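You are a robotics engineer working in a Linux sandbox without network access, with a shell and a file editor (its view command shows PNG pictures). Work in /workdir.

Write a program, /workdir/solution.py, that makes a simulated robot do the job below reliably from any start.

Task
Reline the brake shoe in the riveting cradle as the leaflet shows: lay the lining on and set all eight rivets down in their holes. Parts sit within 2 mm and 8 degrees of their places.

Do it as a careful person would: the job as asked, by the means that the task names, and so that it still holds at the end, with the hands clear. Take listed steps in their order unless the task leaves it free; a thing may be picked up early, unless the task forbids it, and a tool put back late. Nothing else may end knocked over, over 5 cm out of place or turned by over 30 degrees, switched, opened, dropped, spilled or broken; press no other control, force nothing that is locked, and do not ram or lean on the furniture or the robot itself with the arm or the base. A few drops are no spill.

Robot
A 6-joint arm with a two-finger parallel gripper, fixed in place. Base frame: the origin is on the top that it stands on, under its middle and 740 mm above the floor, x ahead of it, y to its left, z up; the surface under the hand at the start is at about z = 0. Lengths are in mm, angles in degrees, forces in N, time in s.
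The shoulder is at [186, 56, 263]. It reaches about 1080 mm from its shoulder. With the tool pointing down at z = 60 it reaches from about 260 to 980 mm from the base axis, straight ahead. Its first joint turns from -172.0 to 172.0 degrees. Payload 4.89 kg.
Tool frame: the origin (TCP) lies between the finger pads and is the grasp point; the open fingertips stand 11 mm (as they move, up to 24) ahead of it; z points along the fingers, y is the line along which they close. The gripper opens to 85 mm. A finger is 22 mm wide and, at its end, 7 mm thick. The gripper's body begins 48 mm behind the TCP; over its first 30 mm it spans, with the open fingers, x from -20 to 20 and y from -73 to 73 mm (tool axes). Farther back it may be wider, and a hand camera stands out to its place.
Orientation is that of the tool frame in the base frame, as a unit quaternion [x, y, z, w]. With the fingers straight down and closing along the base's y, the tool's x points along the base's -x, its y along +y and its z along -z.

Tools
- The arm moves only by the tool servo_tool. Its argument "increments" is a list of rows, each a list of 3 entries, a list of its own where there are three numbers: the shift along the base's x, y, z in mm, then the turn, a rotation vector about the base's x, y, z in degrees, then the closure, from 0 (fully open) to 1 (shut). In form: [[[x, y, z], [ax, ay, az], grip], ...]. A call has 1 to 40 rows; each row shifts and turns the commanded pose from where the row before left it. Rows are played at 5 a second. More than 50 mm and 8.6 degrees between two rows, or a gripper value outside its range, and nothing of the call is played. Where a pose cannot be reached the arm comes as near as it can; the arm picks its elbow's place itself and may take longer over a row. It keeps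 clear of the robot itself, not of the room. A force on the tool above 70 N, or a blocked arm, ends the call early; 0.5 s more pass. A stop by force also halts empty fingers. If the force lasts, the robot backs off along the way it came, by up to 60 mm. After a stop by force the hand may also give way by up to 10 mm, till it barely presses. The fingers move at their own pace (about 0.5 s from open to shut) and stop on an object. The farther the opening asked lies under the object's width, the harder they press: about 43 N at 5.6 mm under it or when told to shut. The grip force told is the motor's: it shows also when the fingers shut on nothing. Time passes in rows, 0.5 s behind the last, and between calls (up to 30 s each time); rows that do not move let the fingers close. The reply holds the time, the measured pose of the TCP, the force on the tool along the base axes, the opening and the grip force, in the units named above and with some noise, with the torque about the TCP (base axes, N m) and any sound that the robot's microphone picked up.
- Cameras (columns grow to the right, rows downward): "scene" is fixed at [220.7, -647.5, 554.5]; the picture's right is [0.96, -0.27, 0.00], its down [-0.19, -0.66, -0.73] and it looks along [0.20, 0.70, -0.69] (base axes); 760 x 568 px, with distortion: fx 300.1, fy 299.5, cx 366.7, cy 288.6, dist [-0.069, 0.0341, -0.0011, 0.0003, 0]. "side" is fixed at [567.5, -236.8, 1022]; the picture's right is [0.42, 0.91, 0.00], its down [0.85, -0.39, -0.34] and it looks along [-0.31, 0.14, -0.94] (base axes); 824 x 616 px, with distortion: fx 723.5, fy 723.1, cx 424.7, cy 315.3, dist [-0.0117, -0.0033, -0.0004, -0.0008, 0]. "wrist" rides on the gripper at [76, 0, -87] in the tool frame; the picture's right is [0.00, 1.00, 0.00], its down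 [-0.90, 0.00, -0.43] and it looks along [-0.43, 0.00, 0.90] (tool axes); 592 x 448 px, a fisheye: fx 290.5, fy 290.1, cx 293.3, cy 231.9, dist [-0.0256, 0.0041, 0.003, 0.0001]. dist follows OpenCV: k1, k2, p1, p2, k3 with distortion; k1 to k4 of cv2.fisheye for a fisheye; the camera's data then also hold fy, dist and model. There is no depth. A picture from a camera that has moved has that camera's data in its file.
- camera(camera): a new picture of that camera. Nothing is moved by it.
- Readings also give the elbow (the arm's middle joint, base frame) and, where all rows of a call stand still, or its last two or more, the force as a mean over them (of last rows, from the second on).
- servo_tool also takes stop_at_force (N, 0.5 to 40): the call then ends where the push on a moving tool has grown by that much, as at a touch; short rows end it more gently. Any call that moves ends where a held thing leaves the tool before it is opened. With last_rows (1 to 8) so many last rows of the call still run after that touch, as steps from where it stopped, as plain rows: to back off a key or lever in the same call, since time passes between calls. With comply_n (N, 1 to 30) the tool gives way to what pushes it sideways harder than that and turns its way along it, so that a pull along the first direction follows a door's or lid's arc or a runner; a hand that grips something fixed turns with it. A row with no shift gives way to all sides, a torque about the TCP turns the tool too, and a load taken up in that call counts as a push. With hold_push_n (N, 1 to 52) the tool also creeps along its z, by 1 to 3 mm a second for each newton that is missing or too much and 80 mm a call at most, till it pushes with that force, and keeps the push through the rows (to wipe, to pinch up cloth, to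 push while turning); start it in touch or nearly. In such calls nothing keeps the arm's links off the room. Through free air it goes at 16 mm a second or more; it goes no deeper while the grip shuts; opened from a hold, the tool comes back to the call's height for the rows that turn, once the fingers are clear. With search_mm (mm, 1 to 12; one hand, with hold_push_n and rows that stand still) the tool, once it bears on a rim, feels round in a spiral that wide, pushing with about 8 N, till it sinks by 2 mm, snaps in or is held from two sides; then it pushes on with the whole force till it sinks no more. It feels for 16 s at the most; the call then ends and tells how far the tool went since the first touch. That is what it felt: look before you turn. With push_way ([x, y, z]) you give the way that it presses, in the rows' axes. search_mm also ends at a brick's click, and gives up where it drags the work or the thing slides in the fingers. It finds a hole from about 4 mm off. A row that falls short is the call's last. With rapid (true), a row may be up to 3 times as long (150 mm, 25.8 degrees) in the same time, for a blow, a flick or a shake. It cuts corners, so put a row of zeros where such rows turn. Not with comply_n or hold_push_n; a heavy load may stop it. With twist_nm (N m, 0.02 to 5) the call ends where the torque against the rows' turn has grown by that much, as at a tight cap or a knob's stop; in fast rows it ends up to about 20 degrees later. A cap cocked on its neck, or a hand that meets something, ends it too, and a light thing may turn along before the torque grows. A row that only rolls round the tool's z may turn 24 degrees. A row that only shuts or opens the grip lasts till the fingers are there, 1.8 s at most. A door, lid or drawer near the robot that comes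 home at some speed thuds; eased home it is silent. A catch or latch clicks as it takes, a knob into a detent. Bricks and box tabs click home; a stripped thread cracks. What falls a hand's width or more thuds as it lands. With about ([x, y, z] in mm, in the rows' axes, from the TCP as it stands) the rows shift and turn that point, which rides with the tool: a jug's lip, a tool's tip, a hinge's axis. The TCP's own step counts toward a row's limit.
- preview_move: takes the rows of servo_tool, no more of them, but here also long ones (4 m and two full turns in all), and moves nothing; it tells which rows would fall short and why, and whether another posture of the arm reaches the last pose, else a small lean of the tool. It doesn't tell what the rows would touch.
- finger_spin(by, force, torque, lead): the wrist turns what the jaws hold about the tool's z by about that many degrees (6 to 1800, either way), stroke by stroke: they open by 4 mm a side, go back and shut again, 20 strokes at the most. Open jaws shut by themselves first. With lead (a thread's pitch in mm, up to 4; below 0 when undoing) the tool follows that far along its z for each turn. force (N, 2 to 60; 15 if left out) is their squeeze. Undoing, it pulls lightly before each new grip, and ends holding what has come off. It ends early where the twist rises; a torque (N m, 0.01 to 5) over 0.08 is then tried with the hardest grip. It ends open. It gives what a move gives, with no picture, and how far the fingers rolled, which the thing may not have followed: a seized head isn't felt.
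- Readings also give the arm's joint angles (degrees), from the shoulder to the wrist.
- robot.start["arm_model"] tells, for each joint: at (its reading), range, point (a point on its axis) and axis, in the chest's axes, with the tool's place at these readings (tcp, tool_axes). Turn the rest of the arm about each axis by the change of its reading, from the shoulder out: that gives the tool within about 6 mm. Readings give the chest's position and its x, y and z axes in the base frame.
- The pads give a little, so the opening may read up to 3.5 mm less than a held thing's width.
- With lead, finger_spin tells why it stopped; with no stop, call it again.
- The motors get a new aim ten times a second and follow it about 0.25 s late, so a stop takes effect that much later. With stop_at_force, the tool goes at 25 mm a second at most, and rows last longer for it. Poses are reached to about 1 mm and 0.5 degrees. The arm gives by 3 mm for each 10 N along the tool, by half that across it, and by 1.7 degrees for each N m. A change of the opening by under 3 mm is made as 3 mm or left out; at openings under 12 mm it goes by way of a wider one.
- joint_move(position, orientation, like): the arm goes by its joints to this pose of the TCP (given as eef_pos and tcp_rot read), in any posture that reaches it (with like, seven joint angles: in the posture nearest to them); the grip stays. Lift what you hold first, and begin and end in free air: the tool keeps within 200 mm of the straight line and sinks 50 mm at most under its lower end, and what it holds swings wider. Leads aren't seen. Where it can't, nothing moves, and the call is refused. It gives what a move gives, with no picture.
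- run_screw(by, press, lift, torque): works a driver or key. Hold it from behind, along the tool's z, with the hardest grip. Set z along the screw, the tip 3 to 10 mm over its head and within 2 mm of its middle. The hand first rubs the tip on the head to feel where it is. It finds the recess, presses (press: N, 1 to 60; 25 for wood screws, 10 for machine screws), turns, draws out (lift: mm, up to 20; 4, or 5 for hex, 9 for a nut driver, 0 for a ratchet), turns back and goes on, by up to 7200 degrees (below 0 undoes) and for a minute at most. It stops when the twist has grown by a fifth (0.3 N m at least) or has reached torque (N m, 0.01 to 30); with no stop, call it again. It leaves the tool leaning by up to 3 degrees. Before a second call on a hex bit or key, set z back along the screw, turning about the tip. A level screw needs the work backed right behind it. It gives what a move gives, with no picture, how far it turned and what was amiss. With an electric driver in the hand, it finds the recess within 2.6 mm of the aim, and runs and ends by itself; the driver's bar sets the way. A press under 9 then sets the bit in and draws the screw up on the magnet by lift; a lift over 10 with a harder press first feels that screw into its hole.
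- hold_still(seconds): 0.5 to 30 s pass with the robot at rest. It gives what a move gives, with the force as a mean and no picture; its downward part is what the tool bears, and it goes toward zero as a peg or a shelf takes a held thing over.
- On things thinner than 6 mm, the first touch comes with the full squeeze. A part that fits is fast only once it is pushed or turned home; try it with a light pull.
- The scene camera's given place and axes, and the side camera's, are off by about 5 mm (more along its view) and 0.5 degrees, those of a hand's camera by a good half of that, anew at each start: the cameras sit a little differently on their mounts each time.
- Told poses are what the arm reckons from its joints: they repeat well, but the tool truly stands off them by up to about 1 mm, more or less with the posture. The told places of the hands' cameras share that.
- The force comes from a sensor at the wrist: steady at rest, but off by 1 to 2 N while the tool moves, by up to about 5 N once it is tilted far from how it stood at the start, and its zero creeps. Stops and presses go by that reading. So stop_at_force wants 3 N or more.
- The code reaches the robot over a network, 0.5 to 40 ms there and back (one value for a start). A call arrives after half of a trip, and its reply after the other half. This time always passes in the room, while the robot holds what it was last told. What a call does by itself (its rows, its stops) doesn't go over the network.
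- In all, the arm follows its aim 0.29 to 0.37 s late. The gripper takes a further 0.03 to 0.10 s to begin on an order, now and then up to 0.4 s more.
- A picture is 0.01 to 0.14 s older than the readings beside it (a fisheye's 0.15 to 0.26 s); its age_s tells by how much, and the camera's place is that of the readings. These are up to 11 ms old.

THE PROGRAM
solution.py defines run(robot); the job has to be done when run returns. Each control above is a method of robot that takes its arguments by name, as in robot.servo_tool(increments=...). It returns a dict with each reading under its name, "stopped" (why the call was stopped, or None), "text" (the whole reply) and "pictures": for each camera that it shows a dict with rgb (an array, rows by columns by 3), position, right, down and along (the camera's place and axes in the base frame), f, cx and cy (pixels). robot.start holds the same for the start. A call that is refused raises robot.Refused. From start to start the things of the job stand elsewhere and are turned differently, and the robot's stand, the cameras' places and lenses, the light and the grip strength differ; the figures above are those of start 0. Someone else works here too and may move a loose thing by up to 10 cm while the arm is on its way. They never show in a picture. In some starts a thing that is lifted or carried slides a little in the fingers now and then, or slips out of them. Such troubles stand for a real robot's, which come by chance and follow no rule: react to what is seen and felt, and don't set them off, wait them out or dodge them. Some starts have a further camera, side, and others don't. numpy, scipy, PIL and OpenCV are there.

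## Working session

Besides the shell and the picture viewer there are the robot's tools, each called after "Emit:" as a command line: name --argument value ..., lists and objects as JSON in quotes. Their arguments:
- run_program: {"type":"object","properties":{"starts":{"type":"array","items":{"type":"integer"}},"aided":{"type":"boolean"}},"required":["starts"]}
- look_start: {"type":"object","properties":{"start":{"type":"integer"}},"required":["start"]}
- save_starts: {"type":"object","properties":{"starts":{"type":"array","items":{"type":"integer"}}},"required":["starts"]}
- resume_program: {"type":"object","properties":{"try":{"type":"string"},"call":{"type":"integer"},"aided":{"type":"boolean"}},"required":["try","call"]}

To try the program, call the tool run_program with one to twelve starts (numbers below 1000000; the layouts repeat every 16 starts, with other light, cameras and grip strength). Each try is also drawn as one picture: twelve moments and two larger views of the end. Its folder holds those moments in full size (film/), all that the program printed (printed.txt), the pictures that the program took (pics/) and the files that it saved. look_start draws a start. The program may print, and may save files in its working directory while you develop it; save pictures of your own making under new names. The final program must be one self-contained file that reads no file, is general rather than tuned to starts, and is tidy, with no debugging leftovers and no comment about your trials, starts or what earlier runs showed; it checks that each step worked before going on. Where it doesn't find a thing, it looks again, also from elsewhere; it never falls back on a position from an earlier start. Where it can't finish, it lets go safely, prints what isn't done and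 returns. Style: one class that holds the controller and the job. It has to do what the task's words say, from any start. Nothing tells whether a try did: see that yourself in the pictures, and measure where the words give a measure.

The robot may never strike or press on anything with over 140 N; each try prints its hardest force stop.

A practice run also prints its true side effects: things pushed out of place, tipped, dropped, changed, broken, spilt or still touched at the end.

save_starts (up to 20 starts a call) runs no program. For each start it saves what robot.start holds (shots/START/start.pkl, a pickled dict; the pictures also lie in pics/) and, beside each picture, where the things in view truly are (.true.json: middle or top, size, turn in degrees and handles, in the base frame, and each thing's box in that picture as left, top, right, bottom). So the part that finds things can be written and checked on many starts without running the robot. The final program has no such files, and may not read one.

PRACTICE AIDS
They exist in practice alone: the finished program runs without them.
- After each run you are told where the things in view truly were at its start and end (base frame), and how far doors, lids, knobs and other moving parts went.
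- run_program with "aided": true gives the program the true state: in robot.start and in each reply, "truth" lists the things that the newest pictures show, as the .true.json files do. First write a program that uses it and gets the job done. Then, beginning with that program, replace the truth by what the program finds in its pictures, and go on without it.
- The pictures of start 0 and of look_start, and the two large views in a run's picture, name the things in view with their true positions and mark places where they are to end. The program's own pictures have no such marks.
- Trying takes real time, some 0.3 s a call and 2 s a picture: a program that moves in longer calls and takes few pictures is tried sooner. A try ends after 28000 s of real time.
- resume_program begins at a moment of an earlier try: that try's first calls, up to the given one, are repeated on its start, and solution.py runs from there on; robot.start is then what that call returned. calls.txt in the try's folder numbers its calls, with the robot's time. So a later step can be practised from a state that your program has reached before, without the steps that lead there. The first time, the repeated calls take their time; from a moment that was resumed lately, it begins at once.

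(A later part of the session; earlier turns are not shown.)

Emit:
run_program --starts '[40,3,11,6,13,15,2,9]' --aided true

```text
start 40: the program ran to its end; ended at 772 s after 513 calls; force stops 0; side effects: none; picture: runs/029_start40/film.png
truly, at the start (base frame, mm): new brake lining middle [300.0, 189.0, 32.0], turned -95.0 degrees; brass rivet middle [202.0, -404.0, 6.0], turned -90.0 degrees; brass rivet middle [341.0, -240.0, 22.0], turned 78.0 degrees; brass rivet middle [239.0, -457.0, 10.0], turned -71.0 degrees; brass rivet middle [320.0, -312.0, 22.0], turned -90.0 degrees; brass rivet middle [192.0, -454.0, 10.0], turned -143.0 degrees; brass rivet middle [320.0, -358.0, 22.0], turned -90.0 degrees; brass rivet middle [299.0, -466.0, 10.0], turned 95.0 degrees; brass rivet middle [391.0, -229.0, 10.0], turned 128.0 degrees; rivet board middle [315.0, -335.0, 10.0], turned -90.0 degrees
truly, at the end (base frame, mm): new brake lining middle [310.0, -75.0, 89.0], turned -90.0 degrees; brass rivet middle [428.0, -50.0, 6.0], turned -17.0 degrees; brass rivet middle [325.0, -49.0, 92.0], turned 81.0 degrees; brass rivet middle [294.0, -1.0, 76.0], turned -10.0 degrees; brass rivet middle [294.0, -100.0, 92.0], turned -93.0 degrees; brass rivet middle [325.0, -1.0, 76.0], turned 82.0 degrees; brass rivet middle [294.0, -149.0, 76.0], turned 149.0 degrees; brass rivet middle [294.0, -49.0, 92.0], turned 169.0 degrees; brass rivet middle [326.0, -100.0, 92.0], turned 101.0 degrees; relining leaflet middle [564.0, -41.0, 133.0], turned -93.0 degrees; riveting cradle middle [310.0, -75.0, 49.0], turned -90.0 degrees; lining board middle [320.0, 187.0, 6.0], turned -95.0 degrees; rivet board middle [314.0, -334.0, 10.0], turned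 -90.0 degrees
Stopped: the arm finds no free way.
Not done: 1 of the eight rivets are not set.

start 3: the program ran to its end; ended at 567 s after 369 calls; force stops 0; side effects: none; picture: runs/029_start3/film.png
truly, at the start (base frame, mm): new brake lining middle [293.0, 307.0, 32.0], turned -98.0 degrees; brass rivet middle [256.0, -127.0, 6.0], turned 170.0 degrees; brass rivet middle [392.0, 155.0, 10.0], turned -168.0 degrees; brass rivet middle [224.0, -53.0, 10.0], turned 32.0 degrees; brass rivet middle [332.0, -217.0, 22.0], turned -90.0 degrees; brass rivet middle [168.0, -317.0, 10.0], turned 104.0 degrees; brass rivet middle [332.0, -263.0, 22.0], turned -90.0 degrees; brass rivet middle [252.0, -345.0, 10.0], turned -135.0 degrees; brass rivet middle [409.0, -174.0, 22.0], turned 101.0 degrees; relining leaflet middle [552.0, 62.0, 133.0], turned -89.0 degrees; riveting cradle middle [310.0, 25.0, 49.0], turned -90.0 degrees; rivet board middle [327.0, -240.0, 10.0], turned -90.0 degrees
truly, at the end (base frame, mm): new brake lining middle [310.0, 25.0, 89.0], turned -90.0 degrees; brass rivet middle [294.0, 99.0, 76.0], turned -148.0 degrees; brass rivet middle [325.0, 99.0, 76.0], turned -10.0 degrees; brass rivet middle [295.0, 51.0, 92.0], turned -33.0 degrees; brass rivet middle [294.0, 0.0, 92.0], turned -55.0 degrees; brass rivet middle [294.0, -49.0, 76.0], turned 31.0 degrees; brass rivet middle [326.0, 0.0, 92.0], turned -88.0 degrees; brass rivet middle [325.0, -49.0, 76.0], turned -51.0 degrees; brass rivet middle [326.0, 51.0, 92.0], turned 170.0 degrees; riveting cradle middle [310.0, 25.0, 49.0], turned -90.0 degrees; relining leaflet middle [552.0, 62.0, 133.0], turned -89.0 degrees; rivet board middle [327.0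, -240.0, 10.0], turned -90.0 degrees; lining board middle [312.0, 304.0, 6.0], turned -98.0 degrees

start 11: the program ran to its end; ended at 594 s after 380 calls; force stops 0; side effects: none; picture: runs/029_start11/film.png
truly, at the start (base frame, mm): new brake lining middle [53.0, 356.0, 32.0], turned -45.0 degrees; brass rivet middle [195.0, 109.0, 10.0], turned 122.0 degrees; brass rivet middle [576.0, -66.0, 10.0], turned 143.0 degrees; brass rivet middle [532.0, -102.0, 22.0], turned -16.0 degrees; brass rivet middle [474.0, 14.0, 22.0], turned -41.0 degrees; brass rivet middle [433.0, -72.0, 22.0], turned -133.0 degrees; brass rivet middle [508.0, -16.0, 22.0], turned -41.0 degrees; brass rivet middle [460.0, -124.0, 10.0], turned -52.0 degrees; brass rivet middle [505.0, 111.0, 22.0], turned -52.0 degrees; rivet board middle [488.0, -4.0, 10.0], turned -41.0 degrees
truly, at the end (base frame, mm): new brake lining middle [272.0, 166.0, 89.0], turned -45.0 degrees; brass rivet middle [265.0, 195.0, 92.0], turned -157.0 degrees; brass rivet middle [231.0, 229.0, 76.0], turned -125.0 degrees; brass rivet middle [243.0, 173.0, 92.0], turned -12.0 degrees; brass rivet middle [313.0, 103.0, 76.0], turned -166.0 degrees; brass rivet middle [336.0, 125.0, 76.0], turned -104.0 degrees; brass rivet middle [301.0, 159.0, 92.0], turned -22.0 degrees; brass rivet middle [209.0, 207.0, 76.0], turned 35.0 degrees; brass rivet middle [279.0, 137.0, 92.0], turned -79.0 degrees; riveting cradle middle [272.0, 166.0, 49.0], turned -45.0 degrees; relining leaflet middle [435.0, 384.0, 133.0], turned -45.0 degrees; rivet board middle [488.0, -5.0, 10.0], turned -41.0 degrees; lining board middle [67.0, 370.0, 6.0], turned -45.0 degrees

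start 6: the program ran to its end; ended at 1189 s after 749 calls; force stops 0; side effects: none; picture: runs/029_start6/film.png
truly, at the start (base frame, mm): new brake lining middle [299.0, 197.0, 32.0], turned -90.0 degrees; brass rivet middle [224.0, -109.0, 10.0], turned 146.0 degrees; brass rivet middle [406.0, -443.0, 10.0], turned -170.0 degrees; brass rivet middle [210.0, -212.0, 10.0], turned 100.0 degrees; brass rivet middle [320.0, -312.0, 22.0], turned -90.0 degrees; brass rivet middle [304.0, -230.0, 10.0], turned -151.0 degrees; brass rivet middle [320.0, -358.0, 22.0], turned -90.0 degrees; brass rivet middle [303.0, -430.0, 22.0], turned -108.0 degrees; brass rivet middle [404.0, -158.0, 10.0], turned 147.0 degrees; relining leaflet middle [570.0, -42.0, 133.0], turned -93.0 degrees; lining board middle [319.0, 197.0, 6.0], turned -90.0 degrees; riveting cradle middle [310.0, -75.0, 49.0], turned -90.0 degrees
truly, at the end (base frame, mm): new brake lining middle [309.0, -75.0, 89.0], turned -90.0 degrees; brass rivet middle [326.0, -49.0, 92.0], turned -167.0 degrees; brass rivet middle [294.0, -101.0, 92.0], turned 147.0 degrees; brass rivet middle [380.0, -31.0, 6.0], turned -172.0 degrees; brass rivet middle [294.0, -149.0, 76.0], turned -101.0 degrees; brass rivet middle [325.0, -1.0, 76.0], turned -31.0 degrees; brass rivet middle [294.0, -1.0, 76.0], turned -101.0 degrees; brass rivet middle [326.0, -101.0, 92.0], turned -100.0 degrees; brass rivet middle [294.0, -49.0, 92.0], turned 124.0 degrees; riveting cradle middle [310.0, -75.0, 49.0], turned -90.0 degrees; relining leaflet middle [570.0, -42.0, 133.0], turned -93.0 degrees; rivet board middle [315.0, -335.0, 10.0], turned -90.0 degrees; lining board middle [319.0, 197.0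, 6.0], turned -90.0 degrees
Stopped: the arm finds no free way.
Not done: 1 of the eight rivets are not set.

start 13: the program ran to its end; ended at 508 s after 332 calls; force stops 0; side effects: none; picture: runs/029_start13/film.png
truly, at the start (base frame, mm): new brake lining middle [289.0, 286.0, 32.0], turned -88.0 degrees; brass rivet middle [233.0, -239.0, 22.0], turned -115.0 degrees; brass rivet middle [399.0, -71.0, 10.0], turned 22.0 degrees; brass rivet middle [189.0, -294.0, 10.0], turned -157.0 degrees; brass rivet middle [320.0, -212.0, 22.0], turned -90.0 degrees; brass rivet middle [225.0, -106.0, 10.0], turned 37.0 degrees; brass rivet middle [320.0, -258.0, 22.0], turned -90.0 degrees; brass rivet middle [213.0, -33.0, 10.0], turned -143.0 degrees; brass rivet middle [357.0, -378.0, 10.0], turned 98.0 degrees; rivet board middle [315.0, -235.0, 10.0], turned -90.0 degrees; relining leaflet middle [575.0, 20.0, 133.0], turned -91.0 degrees
truly, at the end (base frame, mm): new brake lining middle [309.0, 25.0, 89.0], turned -90.0 degrees; brass rivet middle [326.0, -1.0, 92.0], turned -101.0 degrees; brass rivet middle [294.0, 99.0, 76.0], turned 127.0 degrees; brass rivet middle [294.0, -49.0, 76.0], turned -127.0 degrees; brass rivet middle [294.0, -1.0, 92.0], turned -33.0 degrees; brass rivet middle [326.0, -49.0, 76.0], turned -92.0 degrees; brass rivet middle [325.0, 99.0, 76.0], turned 170.0 degrees; brass rivet middle [325.0, 50.0, 92.0], turned 156.0 degrees; brass rivet middle [294.0, 50.0, 92.0], turned 169.0 degrees; riveting cradle middle [310.0, 25.0, 49.0], turned -90.0 degrees; rivet board middle [315.0, -236.0, 10.0], turned -90.0 degrees; relining leaflet middle [575.0, 20.0, 133.0], turned -91.0 degrees; lining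 board middle [309.0, 287.0, 6.0], turned -88.0 degrees

start 15: the program ran to its end; ended at 577 s after 378 calls; force stops 0; side effects: none; picture: runs/029_start15/film.png
truly, at the start (base frame, mm): new brake lining middle [291.0, 215.0, 32.0], turned -94.0 degrees; brass rivet middle [219.0, -109.0, 10.0], turned 0.0 degrees; brass rivet middle [416.0, -166.0, 10.0], turned -67.0 degrees; brass rivet middle [221.0, -339.0, 22.0], turned 175.0 degrees; brass rivet middle [320.0, -312.0, 22.0], turned -90.0 degrees; brass rivet middle [220.0, -425.0, 22.0], turned 171.0 degrees; brass rivet middle [320.0, -358.0, 22.0], turned -90.0 degrees; brass rivet middle [217.0, -462.0, 10.0], turned 46.0 degrees; brass rivet middle [356.0, -224.0, 10.0], turned 10.0 degrees; relining leaflet middle [548.0, -82.0, 133.0], turned -89.0 degrees; lining board middle [311.0, 213.0, 6.0], turned -94.0 degrees
truly, at the end (base frame, mm): new brake lining middle [310.0, -75.0, 89.0], turned -90.0 degrees; brass rivet middle [326.0, -49.0, 92.0], turned -4.0 degrees; brass rivet middle [294.0, -149.0, 76.0], turned -102.0 degrees; brass rivet middle [326.0, -1.0, 76.0], turned 11.0 degrees; brass rivet middle [326.0, -101.0, 92.0], turned -94.0 degrees; brass rivet middle [326.0, -149.0, 76.0], turned 170.0 degrees; brass rivet middle [294.0, -1.0, 76.0], turned -27.0 degrees; brass rivet middle [294.0, -49.0, 92.0], turned 108.0 degrees; brass rivet middle [294.0, -101.0, 92.0], turned -2.0 degrees; riveting cradle middle [310.0, -75.0, 49.0], turned -90.0 degrees; relining leaflet middle [548.0, -82.0, 133.0], turned -89.0 degrees; rivet board middle [315.0, -335.0, 10.0], turned -90.0 degrees; lining board middle [311.0, 213.0, 6.0], turned -94.0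 degrees

start 2: the program ran to its end; ended at 655 s after 406 calls; force stops 0; side effects: none; picture: runs/029_start2/film.png
truly, at the start (base frame, mm): new brake lining middle [301.0, 198.0, 32.0], turned -88.0 degrees; brass rivet middle [212.0, -173.0, 10.0], turned -42.0 degrees; brass rivet middle [419.0, -26.0, 10.0], turned -26.0 degrees; brass rivet middle [169.0, -348.0, 10.0], turned -131.0 degrees; brass rivet middle [328.0, -327.0, 22.0], turned -86.0 degrees; brass rivet middle [259.0, -469.0, 10.0], turned -105.0 degrees; brass rivet middle [332.0, -373.0, 22.0], turned -86.0 degrees; brass rivet middle [238.0, -395.0, 22.0], turned 20.0 degrees; brass rivet middle [393.0, -188.0, 10.0], turned -117.0 degrees; relining leaflet middle [560.0, -48.0, 133.0], turned -90.0 degrees; rivet board middle [325.0, -350.0, 10.0], turned -86.0 degrees
truly, at the end (base frame, mm): new brake lining middle [309.0, -75.0, 89.0], turned -90.0 degrees; brass rivet middle [294.0, -101.0, 92.0], turned -34.0 degrees; brass rivet middle [325.0, -49.0, 92.0], turned -36.0 degrees; brass rivet middle [325.0, -1.0, 76.0], turned -149.0 degrees; brass rivet middle [325.0, -101.0, 92.0], turned -56.0 degrees; brass rivet middle [294.0, -49.0, 92.0], turned -101.0 degrees; brass rivet middle [294.0, -1.0, 76.0], turned 53.0 degrees; brass rivet middle [325.0, -149.0, 76.0], turned 23.0 degrees; brass rivet middle [294.0, -149.0, 76.0], turned 127.0 degrees; riveting cradle middle [310.0, -75.0, 49.0], turned -90.0 degrees; relining leaflet middle [560.0, -48.0, 133.0], turned -90.0 degrees; rivet board middle [324.0, -351.0, 10.0], turned -86.0 degrees; lining board middle [321.0, 199.0, 6.0], turned -88.0 degrees

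start 9: the program ran to its end; ended at 549 s after 345 calls; force stops 0; side effects: none; picture: runs/029_start9/film.png
truly, at the start (base frame, mm): new brake lining middle [291.0, 202.0, 32.0], turned -90.0 degrees; brass rivet middle [205.0, -390.0, 6.0], turned 109.0 degrees; brass rivet middle [379.0, -256.0, 22.0], turned 47.0 degrees; brass rivet middle [296.0, -412.0, 22.0], turned 161.0 degrees; brass rivet middle [314.0, -319.0, 22.0], turned -81.0 degrees; brass rivet middle [215.0, -199.0, 10.0], turned 29.0 degrees; brass rivet middle [321.0, -364.0, 22.0], turned -81.0 degrees; brass rivet middle [211.0, -89.0, 10.0], turned -59.0 degrees; brass rivet middle [402.0, -333.0, 22.0], turned -132.0 degrees; rivet board middle [312.0, -342.0, 10.0], turned -81.0 degrees
truly, at the end (base frame, mm): new brake lining middle [311.0, -75.0, 89.0], turned -90.0 degrees; brass rivet middle [326.0, -1.0, 76.0], turned 78.0 degrees; brass rivet middle [295.0, -101.0, 92.0], turned 34.0 degrees; brass rivet middle [295.0, -50.0, 92.0], turned 162.0 degrees; brass rivet middle [326.0, -101.0, 92.0], turned -79.0 degrees; brass rivet middle [326.0, -149.0, 76.0], turned 125.0 degrees; brass rivet middle [294.0, -1.0, 76.0], turned -29.0 degrees; brass rivet middle [326.0, -49.0, 92.0], turned -13.0 degrees; brass rivet middle [295.0, -149.0, 76.0], turned -150.0 degrees; riveting cradle middle [310.0, -75.0, 49.0], turned -90.0 degrees; relining leaflet middle [556.0, -38.0, 133.0], turned -93.0 degrees; rivet board middle [312.0, -343.0, 10.0], turned -81.0 degrees; lining board middle [311.0, 202.0, 6.0], turned -90.0 degrees
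```

```bash
cd /workdir && python3 summ.py 29 2500
```

```text
start2  f L:4.8,-0.2 off[0.8 -0.9 0.4 -0.1 -0.1 0.1] f f s0d16:4.5,6.9,6.2,7.1,-0.6 s1d16:-0.2 <c114#22 a part slipped out of the fingers> s2d16:0.0 s3d16:0.1 s4d16:0.4 <c179#35 a part slipped out of the fingers> f s5d15:5.5,7.3,5.6,7.3,-0.3 again#42:seated <c227#43 a part slipped out of the fingers> <c243#47 a part slipped out of the fingers> <c273#54 a part slipped out of the fingers> ASIDE <c297#59 a rivet had to be put down again> s6d15:-0.1 again#66:seated s7d16:7.5,8.7,6.2,7.1,8.3,8.0,7.0,7.1,4.7 <c353#68 a rivet does not go into its hole> <c357#69 the arm finds no free way> ASIDE <c365#70 a rivet had to be put down again> f s7d15:-0.1 | 655s cpu70
start3  f L:5.7,0.3 off[-1.8 0.2 0.5 -0.3 -0.0 0.0] f f <c76#16 a part slipped out of the fingers> s0d15:2.1,3.2,4.7,6.6,5.0,6.7,2.0 <c123#23 a part slipped out of the fingers> s1d16:7.5,9.2,3.8,7.5,7.2,9.0,0.3 <c170#30 a part slipped out of the fingers> s2d16:0.4 s3d16:0.4 f s4d14:4.2,5.8,-0.7 again#44:seated s5d15:0.1 again#48:seated <c265#49 a part slipped out of the fingers> f [#54 held 0.00 [-0.0 -0.0 0.0][0.0 -0.0 0.0]] ASIDE <c290#54 a rivet had to be put down again> ASIDE <c316#60 a rivet had to be put down again> s6d15:-0.1 f s7d14:7.0,1.8 | 567s cpu63
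start6  f L:8.4,-0.4 off[-1.6 1.8 -0.1 0.0 -0.2 -0.1] f f <c68#16 a rivet is not as it was seen> <c88#20 a part slipped out of the fingers> f f s0d16:0.1 s1d16:4.5,8.3,7.3,8.0,8.4,9.4,7.4,9.3,8.4 <c154#31 a rivet does not go into its hole> s1d16:0.4 <c179#37 the part is not between the fingers> <c200#41 a part slipped out of the fingers> <c220#45 a part slipped out of the fingers> s2d16:1.0 s3d16:0.0 [#60 held 0.31 [1.1 -0.2 0.3][-9.8 -12.3 -0.6]] ASIDE <c291#62 a rivet had to be put down again> ASIDE <c317#68 a rivet had to be put down again> f f <c333#72 a rivet is not as it was seen> ASIDE <c362#79 a rivet had to be put down again> <c378#83 the arm fell short of its aim> <c379#83 the arm fell short of its aim> f <c401#87 a part slipped out of the fingers> ASIDE <c427#93 a rivet had to be put down again> s4d15:7.0,0.6rr frr <c459#99 the arm finds no free way> ASIDE <c476#102 a rivet had to be put down again> f <c490#106 a rivet is not as it was seen> s5d14:3.9,5.1,-0.6 again#113:seated s6d15:-0.2 frr <c549#119 the arm finds no free way>r frrrr fr <c576#125 the arm finds no free way>rr frrrr fr <c595#128 the arm finds no free way>r <c612#132 a part slipped out of the fingers>rrr frr <c637#138 the arm finds no free way>rr frr <c652#141 the arm finds no free way> [#146 held 0.02 [-0.4 0.0 -0.3][0.0 -0.0 0.0]] ASIDE <c675#146 a rivet had to be put down again> [#151 held 0.31 [-0.5 0.1 -0.3][4.9 -1.8 -1.1]] s7d15: <c696#151 a part slipped out of the fingers> <c706#154 a rivet lies where the fingers cannot take> <c715#157 a rivet lies where the fingers cannot take> <c724#160 a rivet lies where the fingers cannot take> <c740#164 the arm finds no free way> <c741#164 the arm finds no free way> <c741#164 the arm finds no free way> <c741#164 the arm finds no free way> <c741#164 the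 arm finds no free way> <c741#164 the arm finds no free way> <c741#164 the arm finds no free way> <c741#164 the arm finds no free way> <c741#164 the arm finds no free way> <c741#164 the arm finds no free way> <c741#164 the arm finds no free way> <c741#164 the arm finds no free way> <c741#164 the arm finds no free way> <c741#164 the arm finds no free way> <c741#164 the arm finds no free way> <c741#164 the arm finds no free way> <c741#164 the arm finds no free way> <c741#164 the arm finds no free way> <c741#164 the arm finds no free way> <c741#164 the arm finds no free way> <c741#164 the arm finds no free way> <c741#164 the arm finds no free way> f | 1189s cpu195
start9  f L:7.0,-0.3 off[0.0 1.4 0.3 -0.4 -0.2 -0.3] f f s0d16:-0.3 s1d15:0.5 <c106#22 a part slipped out of the fingers> s2d16:-0.4 <c141#29 a part slipped out of the fingers> s3d16:0.1 f <c175#36 a part slipped out of the fingers> <c195#40 a part slipped out of the fingers> [#45 held 0.66 [1.6 -0.1 1.1][1.3 1.3 -0.0]] s4d17:0.1 f s5d15:-0.2 f ASIDE <c276#59 a rivet had to be put down again> s6d15:-1.1 [#67 held 0.19 [-0.7 0.1 -0.4][-4.5 -0.1 0.0]] ASIDE <c315#67 a rivet had to be put down again> s7d15:-0.6 | 549s cpu60
start11  f L:4.9,0.0 off[-1.3 0.6 0.1 -0.4 0.4 0.3] f f s0d16:-0.3r s1d15:0.6 s2d16:-0.3 <c122#25 a part slipped out of the fingers> <c142#29 a part slipped out of the fingers> s3d16:0.2 ASIDE <c180#37 a rivet had to be put down again> <c200#41 a part slipped out of the fingers> f f <c220#45 the arm finds no free way> <c220#45 the arm finds no free way> ASIDE <c227#46 a rivet had to be put down again> <c236#49 a rivet lies where the fingers cannot take> <c247#50 a part slipped out of the fingers> f <c258#53 a rivet lies where the fingers cannot take> s4d16:0.9 s5d16:1.1 s6d15:-0.5 <c324#69 a rivet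 lies where the fingers cannot take> [#74 held 0.06 [0.8 0.0 0.7][0.0 -1.1 -0.1]] ASIDE <c347#74 a rivet had to be put down again> s7d15:0.3 again#81:seated | 594s cpu72
start13  f L:7.1,-0.2 off[-0.9 0.7 -0.2 -0.0 -0.1 0.1] f f s0d16:-0.2 s1d15:0.4 <c106#22 a part slipped out of the fingers> <c126#26 a part slipped out of the fingers> s2d16:0.1 <c161#33 a part slipped out of the fingers> s3d14:-0.6 again#40:seated <c191#41 a rivet is not as it was seen> s4d15:-0.2 <c226#48 a part slipped out of the fingers> s5d15:-0.6 s6d16:3.5,6.6,7.7,8.2,3.2,7.0,6.5,-0.1 ASIDE <c293#59 a rivet had to be put down again> s7d15:2.5,3.5,5.2,7.8,-0.5 | 508s cpu64
start15  f L:0.3 off[-0.9 -0.8 0.1 -0.5 0.2 0.1] f f s0d16:0.4 s1d16:-0.1 <c105#22 a part slipped out of the fingers> s2d16:-0.5 s3d16:0.4 s4d16:0.3 <c170#35 a part slipped out of the fingers> <c190#39 a part slipped out of the fingers> <c211#46 a rivet is not as it was seen> <c231#50 a part slipped out of the fingers> <c243#54 a rivet is not as it was seen> f <c260#58 the fingers met something on the way to a > ASIDE <c284#63 a rivet had to be put down again> s5d14:3.7,4.0,0.9 again#70:seated f s6d15:0.1 ASIDE <c346#75 a rivet had to be put down again> s7d15:-0.1 | 577s cpu74
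start40  f L:4.7,-0.4 off[-1.1 1.6 -0.3 -0.2 -0.1 -0.0] f f <c76#16 a part slipped out of the fingers> [#22 held 0.35 [-2.1 0.2 -1.4][-0.5 -2.9 0.5]] <c98#22 the arm finds no free way> <c98#22 the arm finds no free way> ASIDE <c105#23 a rivet had to be put down again> <c125#27 a part slipped out of the fingers> <c145#31 a part slipped out of the fingers> s0d16:0.4 s1d16:0.6 s2d16:-0.3 s3d16:3.5,0.4 <c227#47 a part slipped out of the fingers> <c246#52 the arm finds no free way> <c248#52 the arm finds no free way> ASIDE <c257#53 a rivet had to be put down again> f s4d15:0.5 again#60:seated <c295#61 a part slipped out of the fingers> ASIDE <c327#69 a rivet had to be put down again> s5d15:9.0,-0.1 <c366#78 the arm finds no free way> <c367#78 the arm finds no free way> ASIDE <c374#79 a rivet had to be put down again> s6d15:0.8 [#109 held 0.48 [-1.7 -0.1 -1.6][-5.0 -17.8 -0.1]] <c474#109 the arm finds no free way> <c475#109 the arm finds no free way> <c476#109 the arm finds no free way> <c477#109 the arm finds no free way> <c478#109 the arm finds no free way> <c479#109 the arm finds no free way> <c480#109 the arm finds no free way> <c481#109 stopped in row 3: the arm was blocked (han> <c481#109 the arm finds no free way> <c482#109 stopped in row 4: the arm was blocked (han> <c482#109 the arm finds no free way> <c483#109 stopped in row 3: the arm was blocked (han> <c483#109 the arm finds no free way> <c484#109 stopped in row 3: the arm was blocked; the> <c484#109 the arm finds no free way> <c485#109 stopped in row 3: the arm was blocked (han> <c485#109 the arm finds no free way> <c486#109 stopped in row 3: the arm was blocked (han> <c486#109 the arm finds no free way> <c487#109 stopped in row 2: the arm was blocked (han> <c487#109 the arm finds no free way> <c488#109 stopped in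 row 3: the arm was blocked (han> <c488#109 the arm finds no free way> <c489#109 stopped in row 2: the arm was blocked (han> <c489#109 the arm finds no free way> <c490#109 stopped in row 2: the arm was blocked (han> <c491#109 stopped in row 2: the arm was blocked (han> <c491#109 the arm finds no free way> <c492#109 stopped in row 2: the arm was blocked (han> <c492#109 the arm finds no free way> <c493#109 stopped in row 2: the arm was blocked (han> <c493#109 the arm finds no free way> <c494#109 stopped in row 2: the arm was blocked (for> <c494#109 the arm finds no free way> <c495#109 stopped in row 3: the arm was blocked (for> <c495#109 the arm finds no free way> <c496#109 stopped in row 2: the arm 
```

```bash
cd /workdir && tail -n 60 runs/029_start40/notes.txt | cut -c1-260
```

```text
739s c490 #109 stopped: stopped in row 2: the arm was blocked (hand on something outside); the | open 15.60 at (460.80 -52.60 232.60)
740s c491 #109 TROUBLE stopped in row 2: the arm was blocked (hand on something outside); the commanded pose is now the measured one
740s c491 #109 stopped: stopped in row 2: the arm was blocked (hand on something outside); the | open 15.60 at (459.60 -52.00 233.90)
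740s c491 #109 TROUBLE the arm finds no free way
742s c492 #109 TROUBLE stopped in row 2: the arm was blocked (hand on something outside); the commanded pose is now the measured one
742s c492 #109 stopped: stopped in row 2: the arm was blocked (hand on something outside); the | open 15.60 at (458.80 -51.20 234.50)
742s c492 #109 TROUBLE the arm finds no free way
743s c493 #109 TROUBLE stopped in row 2: the arm was blocked (hand on something outside); the commanded pose is now the measured one
743s c493 #109 stopped: stopped in row 2: the arm was blocked (hand on something outside); the | open 15.60 at (457.60 -50.40 235.70)
743s c493 #109 TROUBLE the arm finds no free way
744s c494 #109 TROUBLE stopped in row 2: the arm was blocked (forearm on something outside); the commanded pose is now the measured one
744s c494 #109 stopped: stopped in row 2: the arm was blocked (forearm on something outside);  | open 15.60 at (457.20 -50.10 236.20)
744s c494 #109 TROUBLE the arm finds no free way
746s c495 #109 TROUBLE stopped in row 3: the arm was blocked (forearm on something outside); the commanded pose is now the measured one
746s c495 #109 stopped: stopped in row 3: the arm was blocked (forearm on something outside);  | open 15.60 at (455.90 -49.30 237.50)
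746s c495 #109 TROUBLE the arm finds no free way
747s c496 #109 TROUBLE stopped in row 2: the arm was blocked (forearm on something outside); the commanded pose is now the measured one
747s c496 #109 stopped: stopped in row 2: the arm was blocked (forearm on something outside);  | open 15.60 at (454.50 -49.10 238.60)
747s c496 #109 TROUBLE the arm finds no free way
749s c497 #109 TROUBLE stopped in row 2: the arm was blocked (forearm on something outside); the commanded pose is now the measured one
749s c497 #109 stopped: stopped in row 2: the arm was blocked (forearm on something outside);  | open 15.60 at (453.60 -48.60 239.40)
749s c497 #109 TROUBLE the arm finds no free way
750s c498 #109 TROUBLE stopped in row 2: the arm was blocked (forearm on something outside); the commanded pose is now the measured one
750s c498 #109 stopped: stopped in row 2: the arm was blocked (forearm on something outside);  | open 15.60 at (452.50 -48.10 240.20)
750s c498 #109 TROUBLE the arm finds no free way
751s c499 #109 TROUBLE stopped in row 2: the arm was blocked (forearm on something outside); the commanded pose is now the measured one
751s c499 #109 stopped: stopped in row 2: the arm was blocked (forearm on something outside);  | open 15.60 at (451.40 -47.70 241.10)
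751s c499 #109 TROUBLE the arm finds no free way
753s c500 #109 TROUBLE stopped in row 2: the arm was blocked (forearm on something outside); the commanded pose is now the measured one
753s c500 #109 stopped: stopped in row 2: the arm was blocked (forearm on something outside);  | open 15.60 at (450.40 -47.40 242.10)
753s c500 #109 TROUBLE the arm finds no free way
754s c501 #109 TROUBLE stopped in row 3: the arm was blocked (forearm on something outside); the commanded pose is now the measured one
754s c501 #109 stopped: stopped in row 3: the arm was blocked (forearm on something outside);  | open 15.60 at (448.80 -46.60 243.50)
754s c501 #109 TROUBLE the arm finds no free way
756s c502 #109 TROUBLE stopped in row 3: the arm was blocked (forearm on something outside); the commanded pose is now the measured one
756s c502 #109 stopped: stopped in row 3: the arm was blocked (forearm on something outside);  | open 15.60 at (447.20 -45.90 244.50)
756s c502 #109 TROUBLE the arm finds no free way
757s c503 #109 TROUBLE stopped in row 2: the arm was blocked (forearm on something outside); the commanded pose is now the measured one
757s c503 #109 stopped: stopped in row 2: the arm was blocked (forearm on something outside);  | open 15.60 at (446.40 -45.40 245.40)
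757s c503 #109 TROUBLE the arm finds no free way
758s c504 #109 TROUBLE stopped in row 2: the arm was blocked (forearm on something outside); the commanded pose is now the measured one
758s c504 #109 stopped: stopped in row 2: the arm was blocked (forearm on something outside);  | open 15.60 at (445.20 -44.80 246.60)
758s c504 #109 TROUBLE the arm finds no free way
760s c505 #109 TROUBLE stopped in row 3: the arm was blocked (forearm on something outside); the commanded pose is now the measured one
760s c505 #109 stopped: stopped in row 3: the arm was blocked (forearm on something outside);  | open 15.60 at (443.60 -43.80 247.90)
760s c505 #109 TROUBLE the arm finds no free way
761s c506 #109 TROUBLE stopped in row 2: the arm was blocked (forearm on something outside); the commanded pose is now the measured one
761s c506 #109 stopped: stopped in row 2: the arm was blocked (forearm on something outside);  | open 15.60 at (442.70 -43.40 248.70)
761s c506 #109 TROUBLE the arm finds no free way
763s c507 #109 TROUBLE stopped in row 2: the arm was blocked (forearm on something outside); the commanded pose is now the measured one
763s c507 #109 stopped: stopped in row 2: the arm was blocked (forearm on something outside);  | open 15.60 at (441.80 -42.80 249.30)
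764s c508 #109 TROUBLE stopped in row 2: the arm was blocked (forearm on something outside); the commanded pose is now the measured one
764s c508 #109 stopped: stopped in row 2: the arm was blocked (forearm on something outside);  | open 15.60 at (440.80 -42.30 250.00)
764s c508 #109 TROUBLE the arm finds no free way
767s c509 #109 stopped: stopped in row 10: the arm was blocked (hand on something outside); th | open 15.60 at (439.90 -42.50 227.40)
771s c511 #109 TROUBLE stopped in row 5: the arm was blocked (hand on something outside); the commanded pose is now the measured one
771s c511 #109 stopped: stopped in row 5: the arm was blocked (hand on something outside); the | open 85.20 at (435.10 -41.50 252.90)
772s c513 #109 TROUBLE stopped in row 3: the arm was blocked (hand on something outside); the commanded pose is now the measured one
772s c513 #109 stopped: stopped in row 3: the arm was blocked (hand on something outside); the | open 85.20 at (428.70 -43.00 251.30)
772s c513 #109 cpu 104.96
```

```bash
cd /workdir && grep -n "" runs/029_start40/notes.txt | sed -n '/c38[0-9] /,/c482 /p' | cut -c1-330
```

```text
145:581s c383 #82 rivets ((0.85 (298 142 33) 1.00))
146:581s c383 #82 TRUE [328.2 -108.2 5.9] 77 found 99
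147:587s c386 #83 pick [297.8 142.4 33.0] match 0.83 [-0.8 0.7 0.0] [0.0 0.0 0.0] cost 16.22 lean 10.00 hold 10.00 [3.4 -3.0 148.9 136.0 91.2 -6.5] False 25.00
148:598s c393 #84 held 0.57 [0.3 0.2 0.2] [3.6 0.5 -0.2] cost 13.55 lean 17.64 [-67.4 -4.3 141.6 120.0 86.7 -138.9]
149:598s c393 #84    true slide [-0.3 0.2 0.4] err [0.7 -0.6 -0.2]
150:598s c393 #84 set 6 depth 14.75 lining [-1.0 -0.4 -0.8]
151:602s c395 #84 push 0 left 0.79
152:605s c398 #85 seat 6 seated (0.38 1.00 1.00 0.00)
153:624s c419 #92 leaflet 1.00
154:624s c419 #92 board 0.99 [313.6 -331.6]
155:624s c419 #92 board 1.00 [317.6 184.4]
156:624s c419 #92 rivets ()
157:637s c428 #95 rivets ((0.40 (222 -243 12) 1.00))
158:637s c428 #95 TRUE [328.2 -108.2 5.9] 77 found 99
159:653s c437 #98 rivets ()
160:653s c437 #98 TRUE [328.2 -108.2 5.9] 77 found 99
161:667s c446 #101 rivets ()
162:667s c446 #101 TRUE [328.2 -108.2 5.9] 77 found 99
163:678s c455 #104 rivets ((0.54 (193 -406 8) 0.20))
164:678s c455 #104 TRUE [328.2 -108.2 5.9] 77 found 1.42
165:693s c464 #107 rivets ((0.51 (193 -405 8) 0.20))
166:693s c464 #107 TRUE [328.2 -108.2 5.9] 77 found 1.11
167:700s c467 #108 pick [192.8 -405.4 8.4] match 0.69 [0.2 -0.1 0.0] [0.0 0.0 -1.8] cost 23.74 lean 0.00 hold 77.50 [-91.0 16.3 135.6 151.9 90.0 83.6] False 25.00
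168:712s c474 #109 held 0.48 [-1.7 -0.1 -1.6] [-5.0 -17.8 -0.1] cost 20.92 lean 59.81 [-22.2 21.0 128.2 107.9 138.0 118.1]
169:712s c474 #109    true slide [-1.0 -0.6 0.2] err [-1.9 0.8 1.2]
170:712s c474 #109 TROUBLE the arm finds no free way
171:714s c475 #109 TROUBLE the arm finds no free way
172:716s c476 #109 TROUBLE the arm finds no free way
173:718s c477 #109 TROUBLE the arm finds no free way
174:720s c478 #109 TROUBLE the arm finds no free way
175:722s c479 #109 TROUBLE the arm finds no free way
176:725s c480 #109 TROUBLE the arm finds no free way
177:726s c481 #109 TROUBLE stopped in row 3: the arm was blocked (hand on something outside); the commanded pose is now the measured one
178:726s c481 #109 stopped: stopped in row 3: the arm was blocked (hand on something outside); the | open 15.60 at (461.40 -69.50 224.80)
179:726s c481 #109 TROUBLE the arm finds no free way
180:728s c482 #109 TROUBLE stopped in row 4: the arm was blocked (hand on something outside); the commanded pose is now the measured one
```

```bash
cd /workdir && cat rep.sh; ./rep.sh 029_start40 "4[67][0-9]" 420
```

```text
#!/bin/bash
# rep.sh RUN regex
grep "^c\($2\) " runs/$1/replies.txt | sed 's/joint angles.*chest axes: \[\[[^]]*\], \[[^]]*\], \[[^]]*\]\]//; s/tcp_rot[^;]*;//; s/moment[^;]*;//; s/mean force[^;]*;//; s/grip_force[^;]*;//; s/time_s[^;]*;//' | cut -c1-${3:-300}
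c460 servo_tool 14 [1.4 -29.5 0.0] {} |  eef_pos: [171.9, -420.4, 124.5] ;  force: [1.1, 1.4, -0.5] ;   opening: 85.2 ;  
c461 camera 0  {'camera': 'wrist'} | taken
c462 preview_move 7 [49.9 15.0 -8.1] {} | every row is in reach
c463 servo_tool 8 [49.9 15.0 -8.1] {} |  eef_pos: [221.6, -405.4, 116.1] ;  force: [-0.3, 0.9, -0.1] ;   opening: 85.2 ;  
c464 camera 0  {'camera': 'wrist'} | taken
c465 preview_move 4 [-35.9 -1.3 -88.3] {} | every row is in reach
c466 servo_tool 4 [-35.9 -1.3 -33.3] {} |  eef_pos: [185.7, -406.9, 83.0] ;  force: [0.7, 0.4, -0.2] ;   opening: 24.8 ;  
c467 camera 0  {'camera': 'wrist'} | taken
c468 servo_tool 4 [0.2 0.1 -39.0] {} |  eef_pos: [185.7, -406.8, 44.0] ;  force: [0.5, 0.9, -0.4] ;  opening: 24.8 ;  
c469 servo_tool 5 [1.3 1.0 -15.8] {'stop_at_force': 8} |  eef_pos: [187.1, -406.5, 28.4] ;  force: [0.1, 0.8, -0.5] ;  opening: 24.8 ;  
c470 servo_tool 4 [0.0 0.0 0.0] {} |  eef_pos: [187.1, -406.5, 28.5] ;  force: [0.0, 0.8, -0.1] ;   opening: 15.6 ;  
c471 servo_tool 6 [0.0 0.0 35.0] {} |  eef_pos: [187.1, -405.8, 63.1] ;  force: [0.5, 0.9, -1.0] ;  opening: 15.6 ;  
c472 preview_move 24 [151.7 253.5 47.1] {} | every row is in reach
c473 servo_tool 24 [151.7 240.9 72.1] {} |  eef_pos: [339.2, -165.2, 135.8] ;  force: [1.6, 0.8, -1.1] ;   opening: 15.6 ;  
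c474 camera 0  {'camera': 'wrist'} | taken
c475 servo_tool 5 [20.7 15.6 15.1] {} |  eef_pos: [359.2, -149.0, 150.8] ;  force: [2.1, 0.3, -0.8] ;  opening: 15.6 ;  
c476 servo_tool 5 [20.7 15.6 15.1] {} |  eef_pos: [380.1, -133.7, 166.2] ;  force: [2.2, 0.4, -0.5] ;  opening: 15.6 ;  
c477 servo_tool 5 [20.7 15.6 15.1] {} |  eef_pos: [401.0, -118.0, 180.8] ;  force: [2.2, 0.6, -0.3] ;  opening: 15.6 ;  
c478 servo_tool 5 [20.7 15.6 15.1] {} |  eef_pos: [421.8, -102.7, 196.6] ;  force: [2.0, 0.3, -0.2] ;  opening: 15.6 ;  
c479 servo_tool 5 [20.7 15.6 15.1] {} |  eef_pos: [442.6, -87.4, 211.4] ;  force: [1.7, -0.1, -0.8] ;  opening: 15.6 ;  
```

View /workdir/runs/029_start40/film.png

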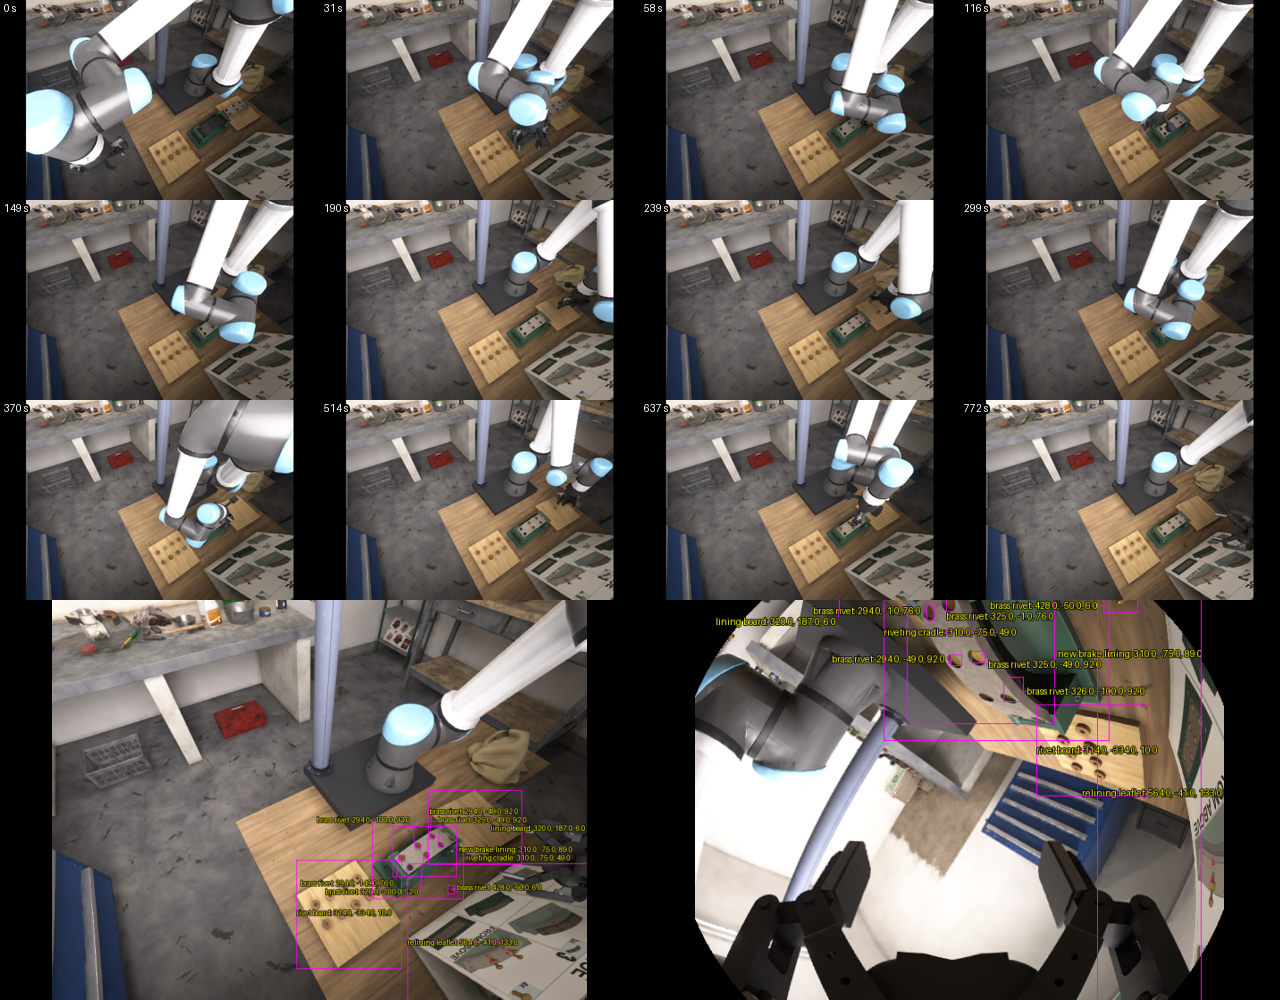

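```bash
cd /workdir && grep -n "" runs/029_start6/notes.txt | sed -n '/c5[2-9][0-9] /,$p' | grep -v "TRUE\|true slide" | cut -c1-260 | uniq -f3 | head -120
```

```text
234:802s c521 #113 seat again 5 seated (0.52 1.00 1.00 0.00)
235:811s c524 #114 pick [300.1 243.6 20.4] match 0.82 [-0.5 2.6 0.0] [-0.0 -0.0 6.8] cost 26.66 lean 0.00 hold 77.50 [23.0 5.7 147.1 152.8 90.0 143.2] False 25.00
236:827s c531 #115 held 0.62 [-0.5 0.0 -0.4] [5.2 0.9 0.9] cost 22.45 lean 54.95 [-22.0 13.8 145.2 139.3 142.4 -81.6]
238:827s c531 #115 set 6 depth 14.75 lining [-0.3 -1.8 0.2]
239:830s c533 #115 push 0 left -0.16
240:834s c536 #116 seat 6 seated (0.61 1.00 1.00 0.00)
241:847s c542 #118 flip
242:860s c547 #119 rivets ((0.77 (152 -253 5) 0.30))
244:860s c548 #119 way refused False [-100.1 19.8 130.5 -29.7 -90.0 14.7] 28.03
245:860s c549 #119 way refused False [-100.1 19.8 130.5 -29.7 -90.0 -165.3] 31.03
246:860s c549 #119 TROUBLE the arm finds no free way
247:874s c558 #122 rivets ((0.43 (162 -248 8) 0.20))
249:885s c567 #125 rivets ((0.60 (154 -254 8) 0.20))
251:885s c568 #125 way refused False [-91.6 26.5 122.2 -38.3 -96.8 46.8] 60.73
252:885s c568 #125 flip
253:897s c571 #125 way refused False [-106.9 0.2 154.3 145.7 85.2 -151.4] 58.46
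254:897s c572 #125 way refused False [-91.6 3.6 151.1 147.7 96.8 46.8] 60.09
255:897s c573 #125 way refused False [-91.6 3.6 151.1 147.7 96.8 -133.2] 60.95
256:897s c574 #125 way refused False [-106.9 0.2 154.3 145.7 85.2 28.6] 62.07
257:897s c574 #125 flip
258:907s c576 #125 way refused False [-91.6 26.5 122.2 -38.3 -96.8 -133.2] 67.62
259:907s c576 #125 TROUBLE the arm finds no free way
260:909s c580 #126 way refused False [-120.7 13.0 130.4 -36.6 -90.0 -80.7] 6.28
261:916s c586 #128 rivets ((0.63 (152 -254 8) 0.20))
263:916s c587 #128 way refused False [-92.3 26.5 122.3 -38.4 -96.6 48.6] 58.65
264:916s c587 #128 flip
265:928s c590 #128 way refused False [-92.3 3.5 151.0 147.4 96.6 -131.4] 63.56
266:928s c591 #128 way refused False [-92.3 3.5 151.0 147.4 96.6 48.6] 63.88
267:928s c592 #128 way refused False [-107.7 -0.1 154.6 145.9 84.9 30.2] 66.16
268:928s c593 #128 way refused False [-107.7 -0.1 154.6 145.9 84.9 -149.8] 67.96
269:928s c593 #128 flip
270:937s c595 #128 way refused False [-92.3 26.5 122.3 -38.4 -96.6 -131.4] 75.07
271:937s c595 #128 TROUBLE the arm finds no free way
272:937s c596 #128 way refused False [-118.6 11.0 133.3 -35.8 -90.0 -58.6] 3.61
273:949s c605 #131 rivets ((0.68 (151 -253 8) 0.20))
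275:959s c608 #132 pick [150.6 -253.1 8.4] match 0.54 [1.3 0.6 0.0] [0.0 0.0 -0.7] cost 9.26 lean 0.00 hold 77.50 [-96.9 19.4 130.6 -30.0 -90.0 -71.3] True 30.00
276:966s c612 #132 TROUBLE a part slipped out of the fingers
277:975s c621 #135 rivets ((0.70 (159 -236 8) 0.20))
279:975s c622 #135 way refused False [-114.9 13.0 127.4 -39.6 -90.0 -134.9] 1.75
280:985s c631 #138 rivets ((0.64 (158 -235 8) 0.20))
282:985s c632 #138 way refused False [-103.4 24.9 127.1 -37.7 -87.4 14.7] 69.47
283:985s c633 #138 way refused False [-103.4 24.9 127.1 -37.7 -87.4 -165.3] 69.90
284:985s c633 #138 flip
285:996s c636 #138 way refused False [-103.4 -0.9 154.8 144.2 87.4 14.7] 72.96
286:996s c637 #138 way refused False [-103.4 -0.9 154.8 144.2 87.4 -165.3] 73.73
287:996s c637 #138 TROUBLE the arm finds no free way
288:1007s c646 #141 rivets ((0.67 (157 -235 8) 0.20))
290:1007s c647 #141 way refused False [-103.0 -0.6 154.5 144.1 87.8 12.5] 60.44
291:1007s c648 #141 way refused False [-103.0 -0.6 154.5 144.1 87.8 -167.5] 61.34
292:1007s c648 #141 flip
293:1019s c651 #141 way refused False [-103.0 25.1 126.7 -37.9 -87.8 12.5] 62.94
294:1019s c652 #141 way refused False [-103.0 25.1 126.7 -37.9 -87.8 -167.5] 64.45
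295:1019s c652 #141 TROUBLE the arm finds no free way
296:1029s c661 #144 rivets ((0.65 (157 -235 8) 0.20))
298:1041s c664 #145 pick [156.8 -235.4 8.4] match 0.46 [-0.2 -0.9 0.0] [0.0 0.0 2.3] cost 13.45 lean 24.00 hold 57.21 [-94.3 36.3 115.1 -52.3 -93.6 -8.1] True 21.00
299:1055s c671 #146 held 0.02 [-0.4 0.0 -0.3] [0.0 -0.0 0.0] cost 30.72 lean 20.91 [-1.2 32.9 119.0 -48.5 -85.6 -39.9]
301:1055s c671 #146 aside [300.2 147.5 42.9] 20.91 0.22
302:1059s c673 #146 stopped: stopped in row 8: the force on the tool changed by as much as was aske | open 2.30 at (300.00 147.80 45.60)
303:1062s c675 #146 TROUBLE a rivet had to be put down again
304:1071s c684 #149 rivets ((0.62 (293 152 20) 0.20))
306:1080s c687 #150 pick [292.5 152.4 20.4] match 0.64 [-0.1 -1.9 0.0] [0.0 0.0 -6.8] cost 35.56 lean 6.00 hold 83.50 [10.0 17.5 129.1 -30.7 -95.4 63.7] False 25.00
307:1092s c694 #151 held 0.31 [-0.5 0.1 -0.3] [4.9 -1.8 -1.1] cost 16.43 lean 56.72 [-19.9 19.6 132.9 0.1 -141.8 56.5]
309:1092s c694 #151 set 7 depth 15.25 lining [0.1 -1.8 0.5]
310:1095s c696 #151 TROUBLE a part slipped out of the fingers
311:1095s c696 #151 stopped: stopped in row 6: the force on the tool changed by as much as was aske | open 0.00 at (328.10 -149.50 119.90)
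312:1108s c706 #154 rivets ((0.72 (332 -165 90) 0.50) (0.36 (457 -236 18) -0.20))
314:1108s c706 #154 TROUBLE a rivet lies where the fingers cannot take it
315:1121s c715 #157 rivets ((0.75 (332 -165 89) 0.50))
317:1121s c715 #157 TROUBLE a rivet lies where the fingers cannot take it
318:1134s c724 #160 rivets ((0.79 (333 -165 90) 0.50))
320:1134s c724 #160 TROUBLE a rivet lies where the fingers cannot take it
321:1145s c733 #163 rivets ((0.70 (335 -165 91) 0.50))
323:1152s c736 #164 pick [335.1 -164.5 91.4] match 0.63 [-0.6 1.0 0.0] [-0.0 -0.0 3.2] cost 13.80 lean 0.00 hold 60.29 [-55.9 14.7 117.9 -47.4 -90.0 -168.9] True 21.00
324:1159s c740 #164 TROUBLE the arm finds no free way
346:1172s c742 #164 stopped: stopped in row 12: the force on the tool changed by as much as was ask | open 15.60 at (354.50 -150.80 117.70)
347:1175s c744 #164 flip
348:1189s c749 #165 cpu 195.33
```

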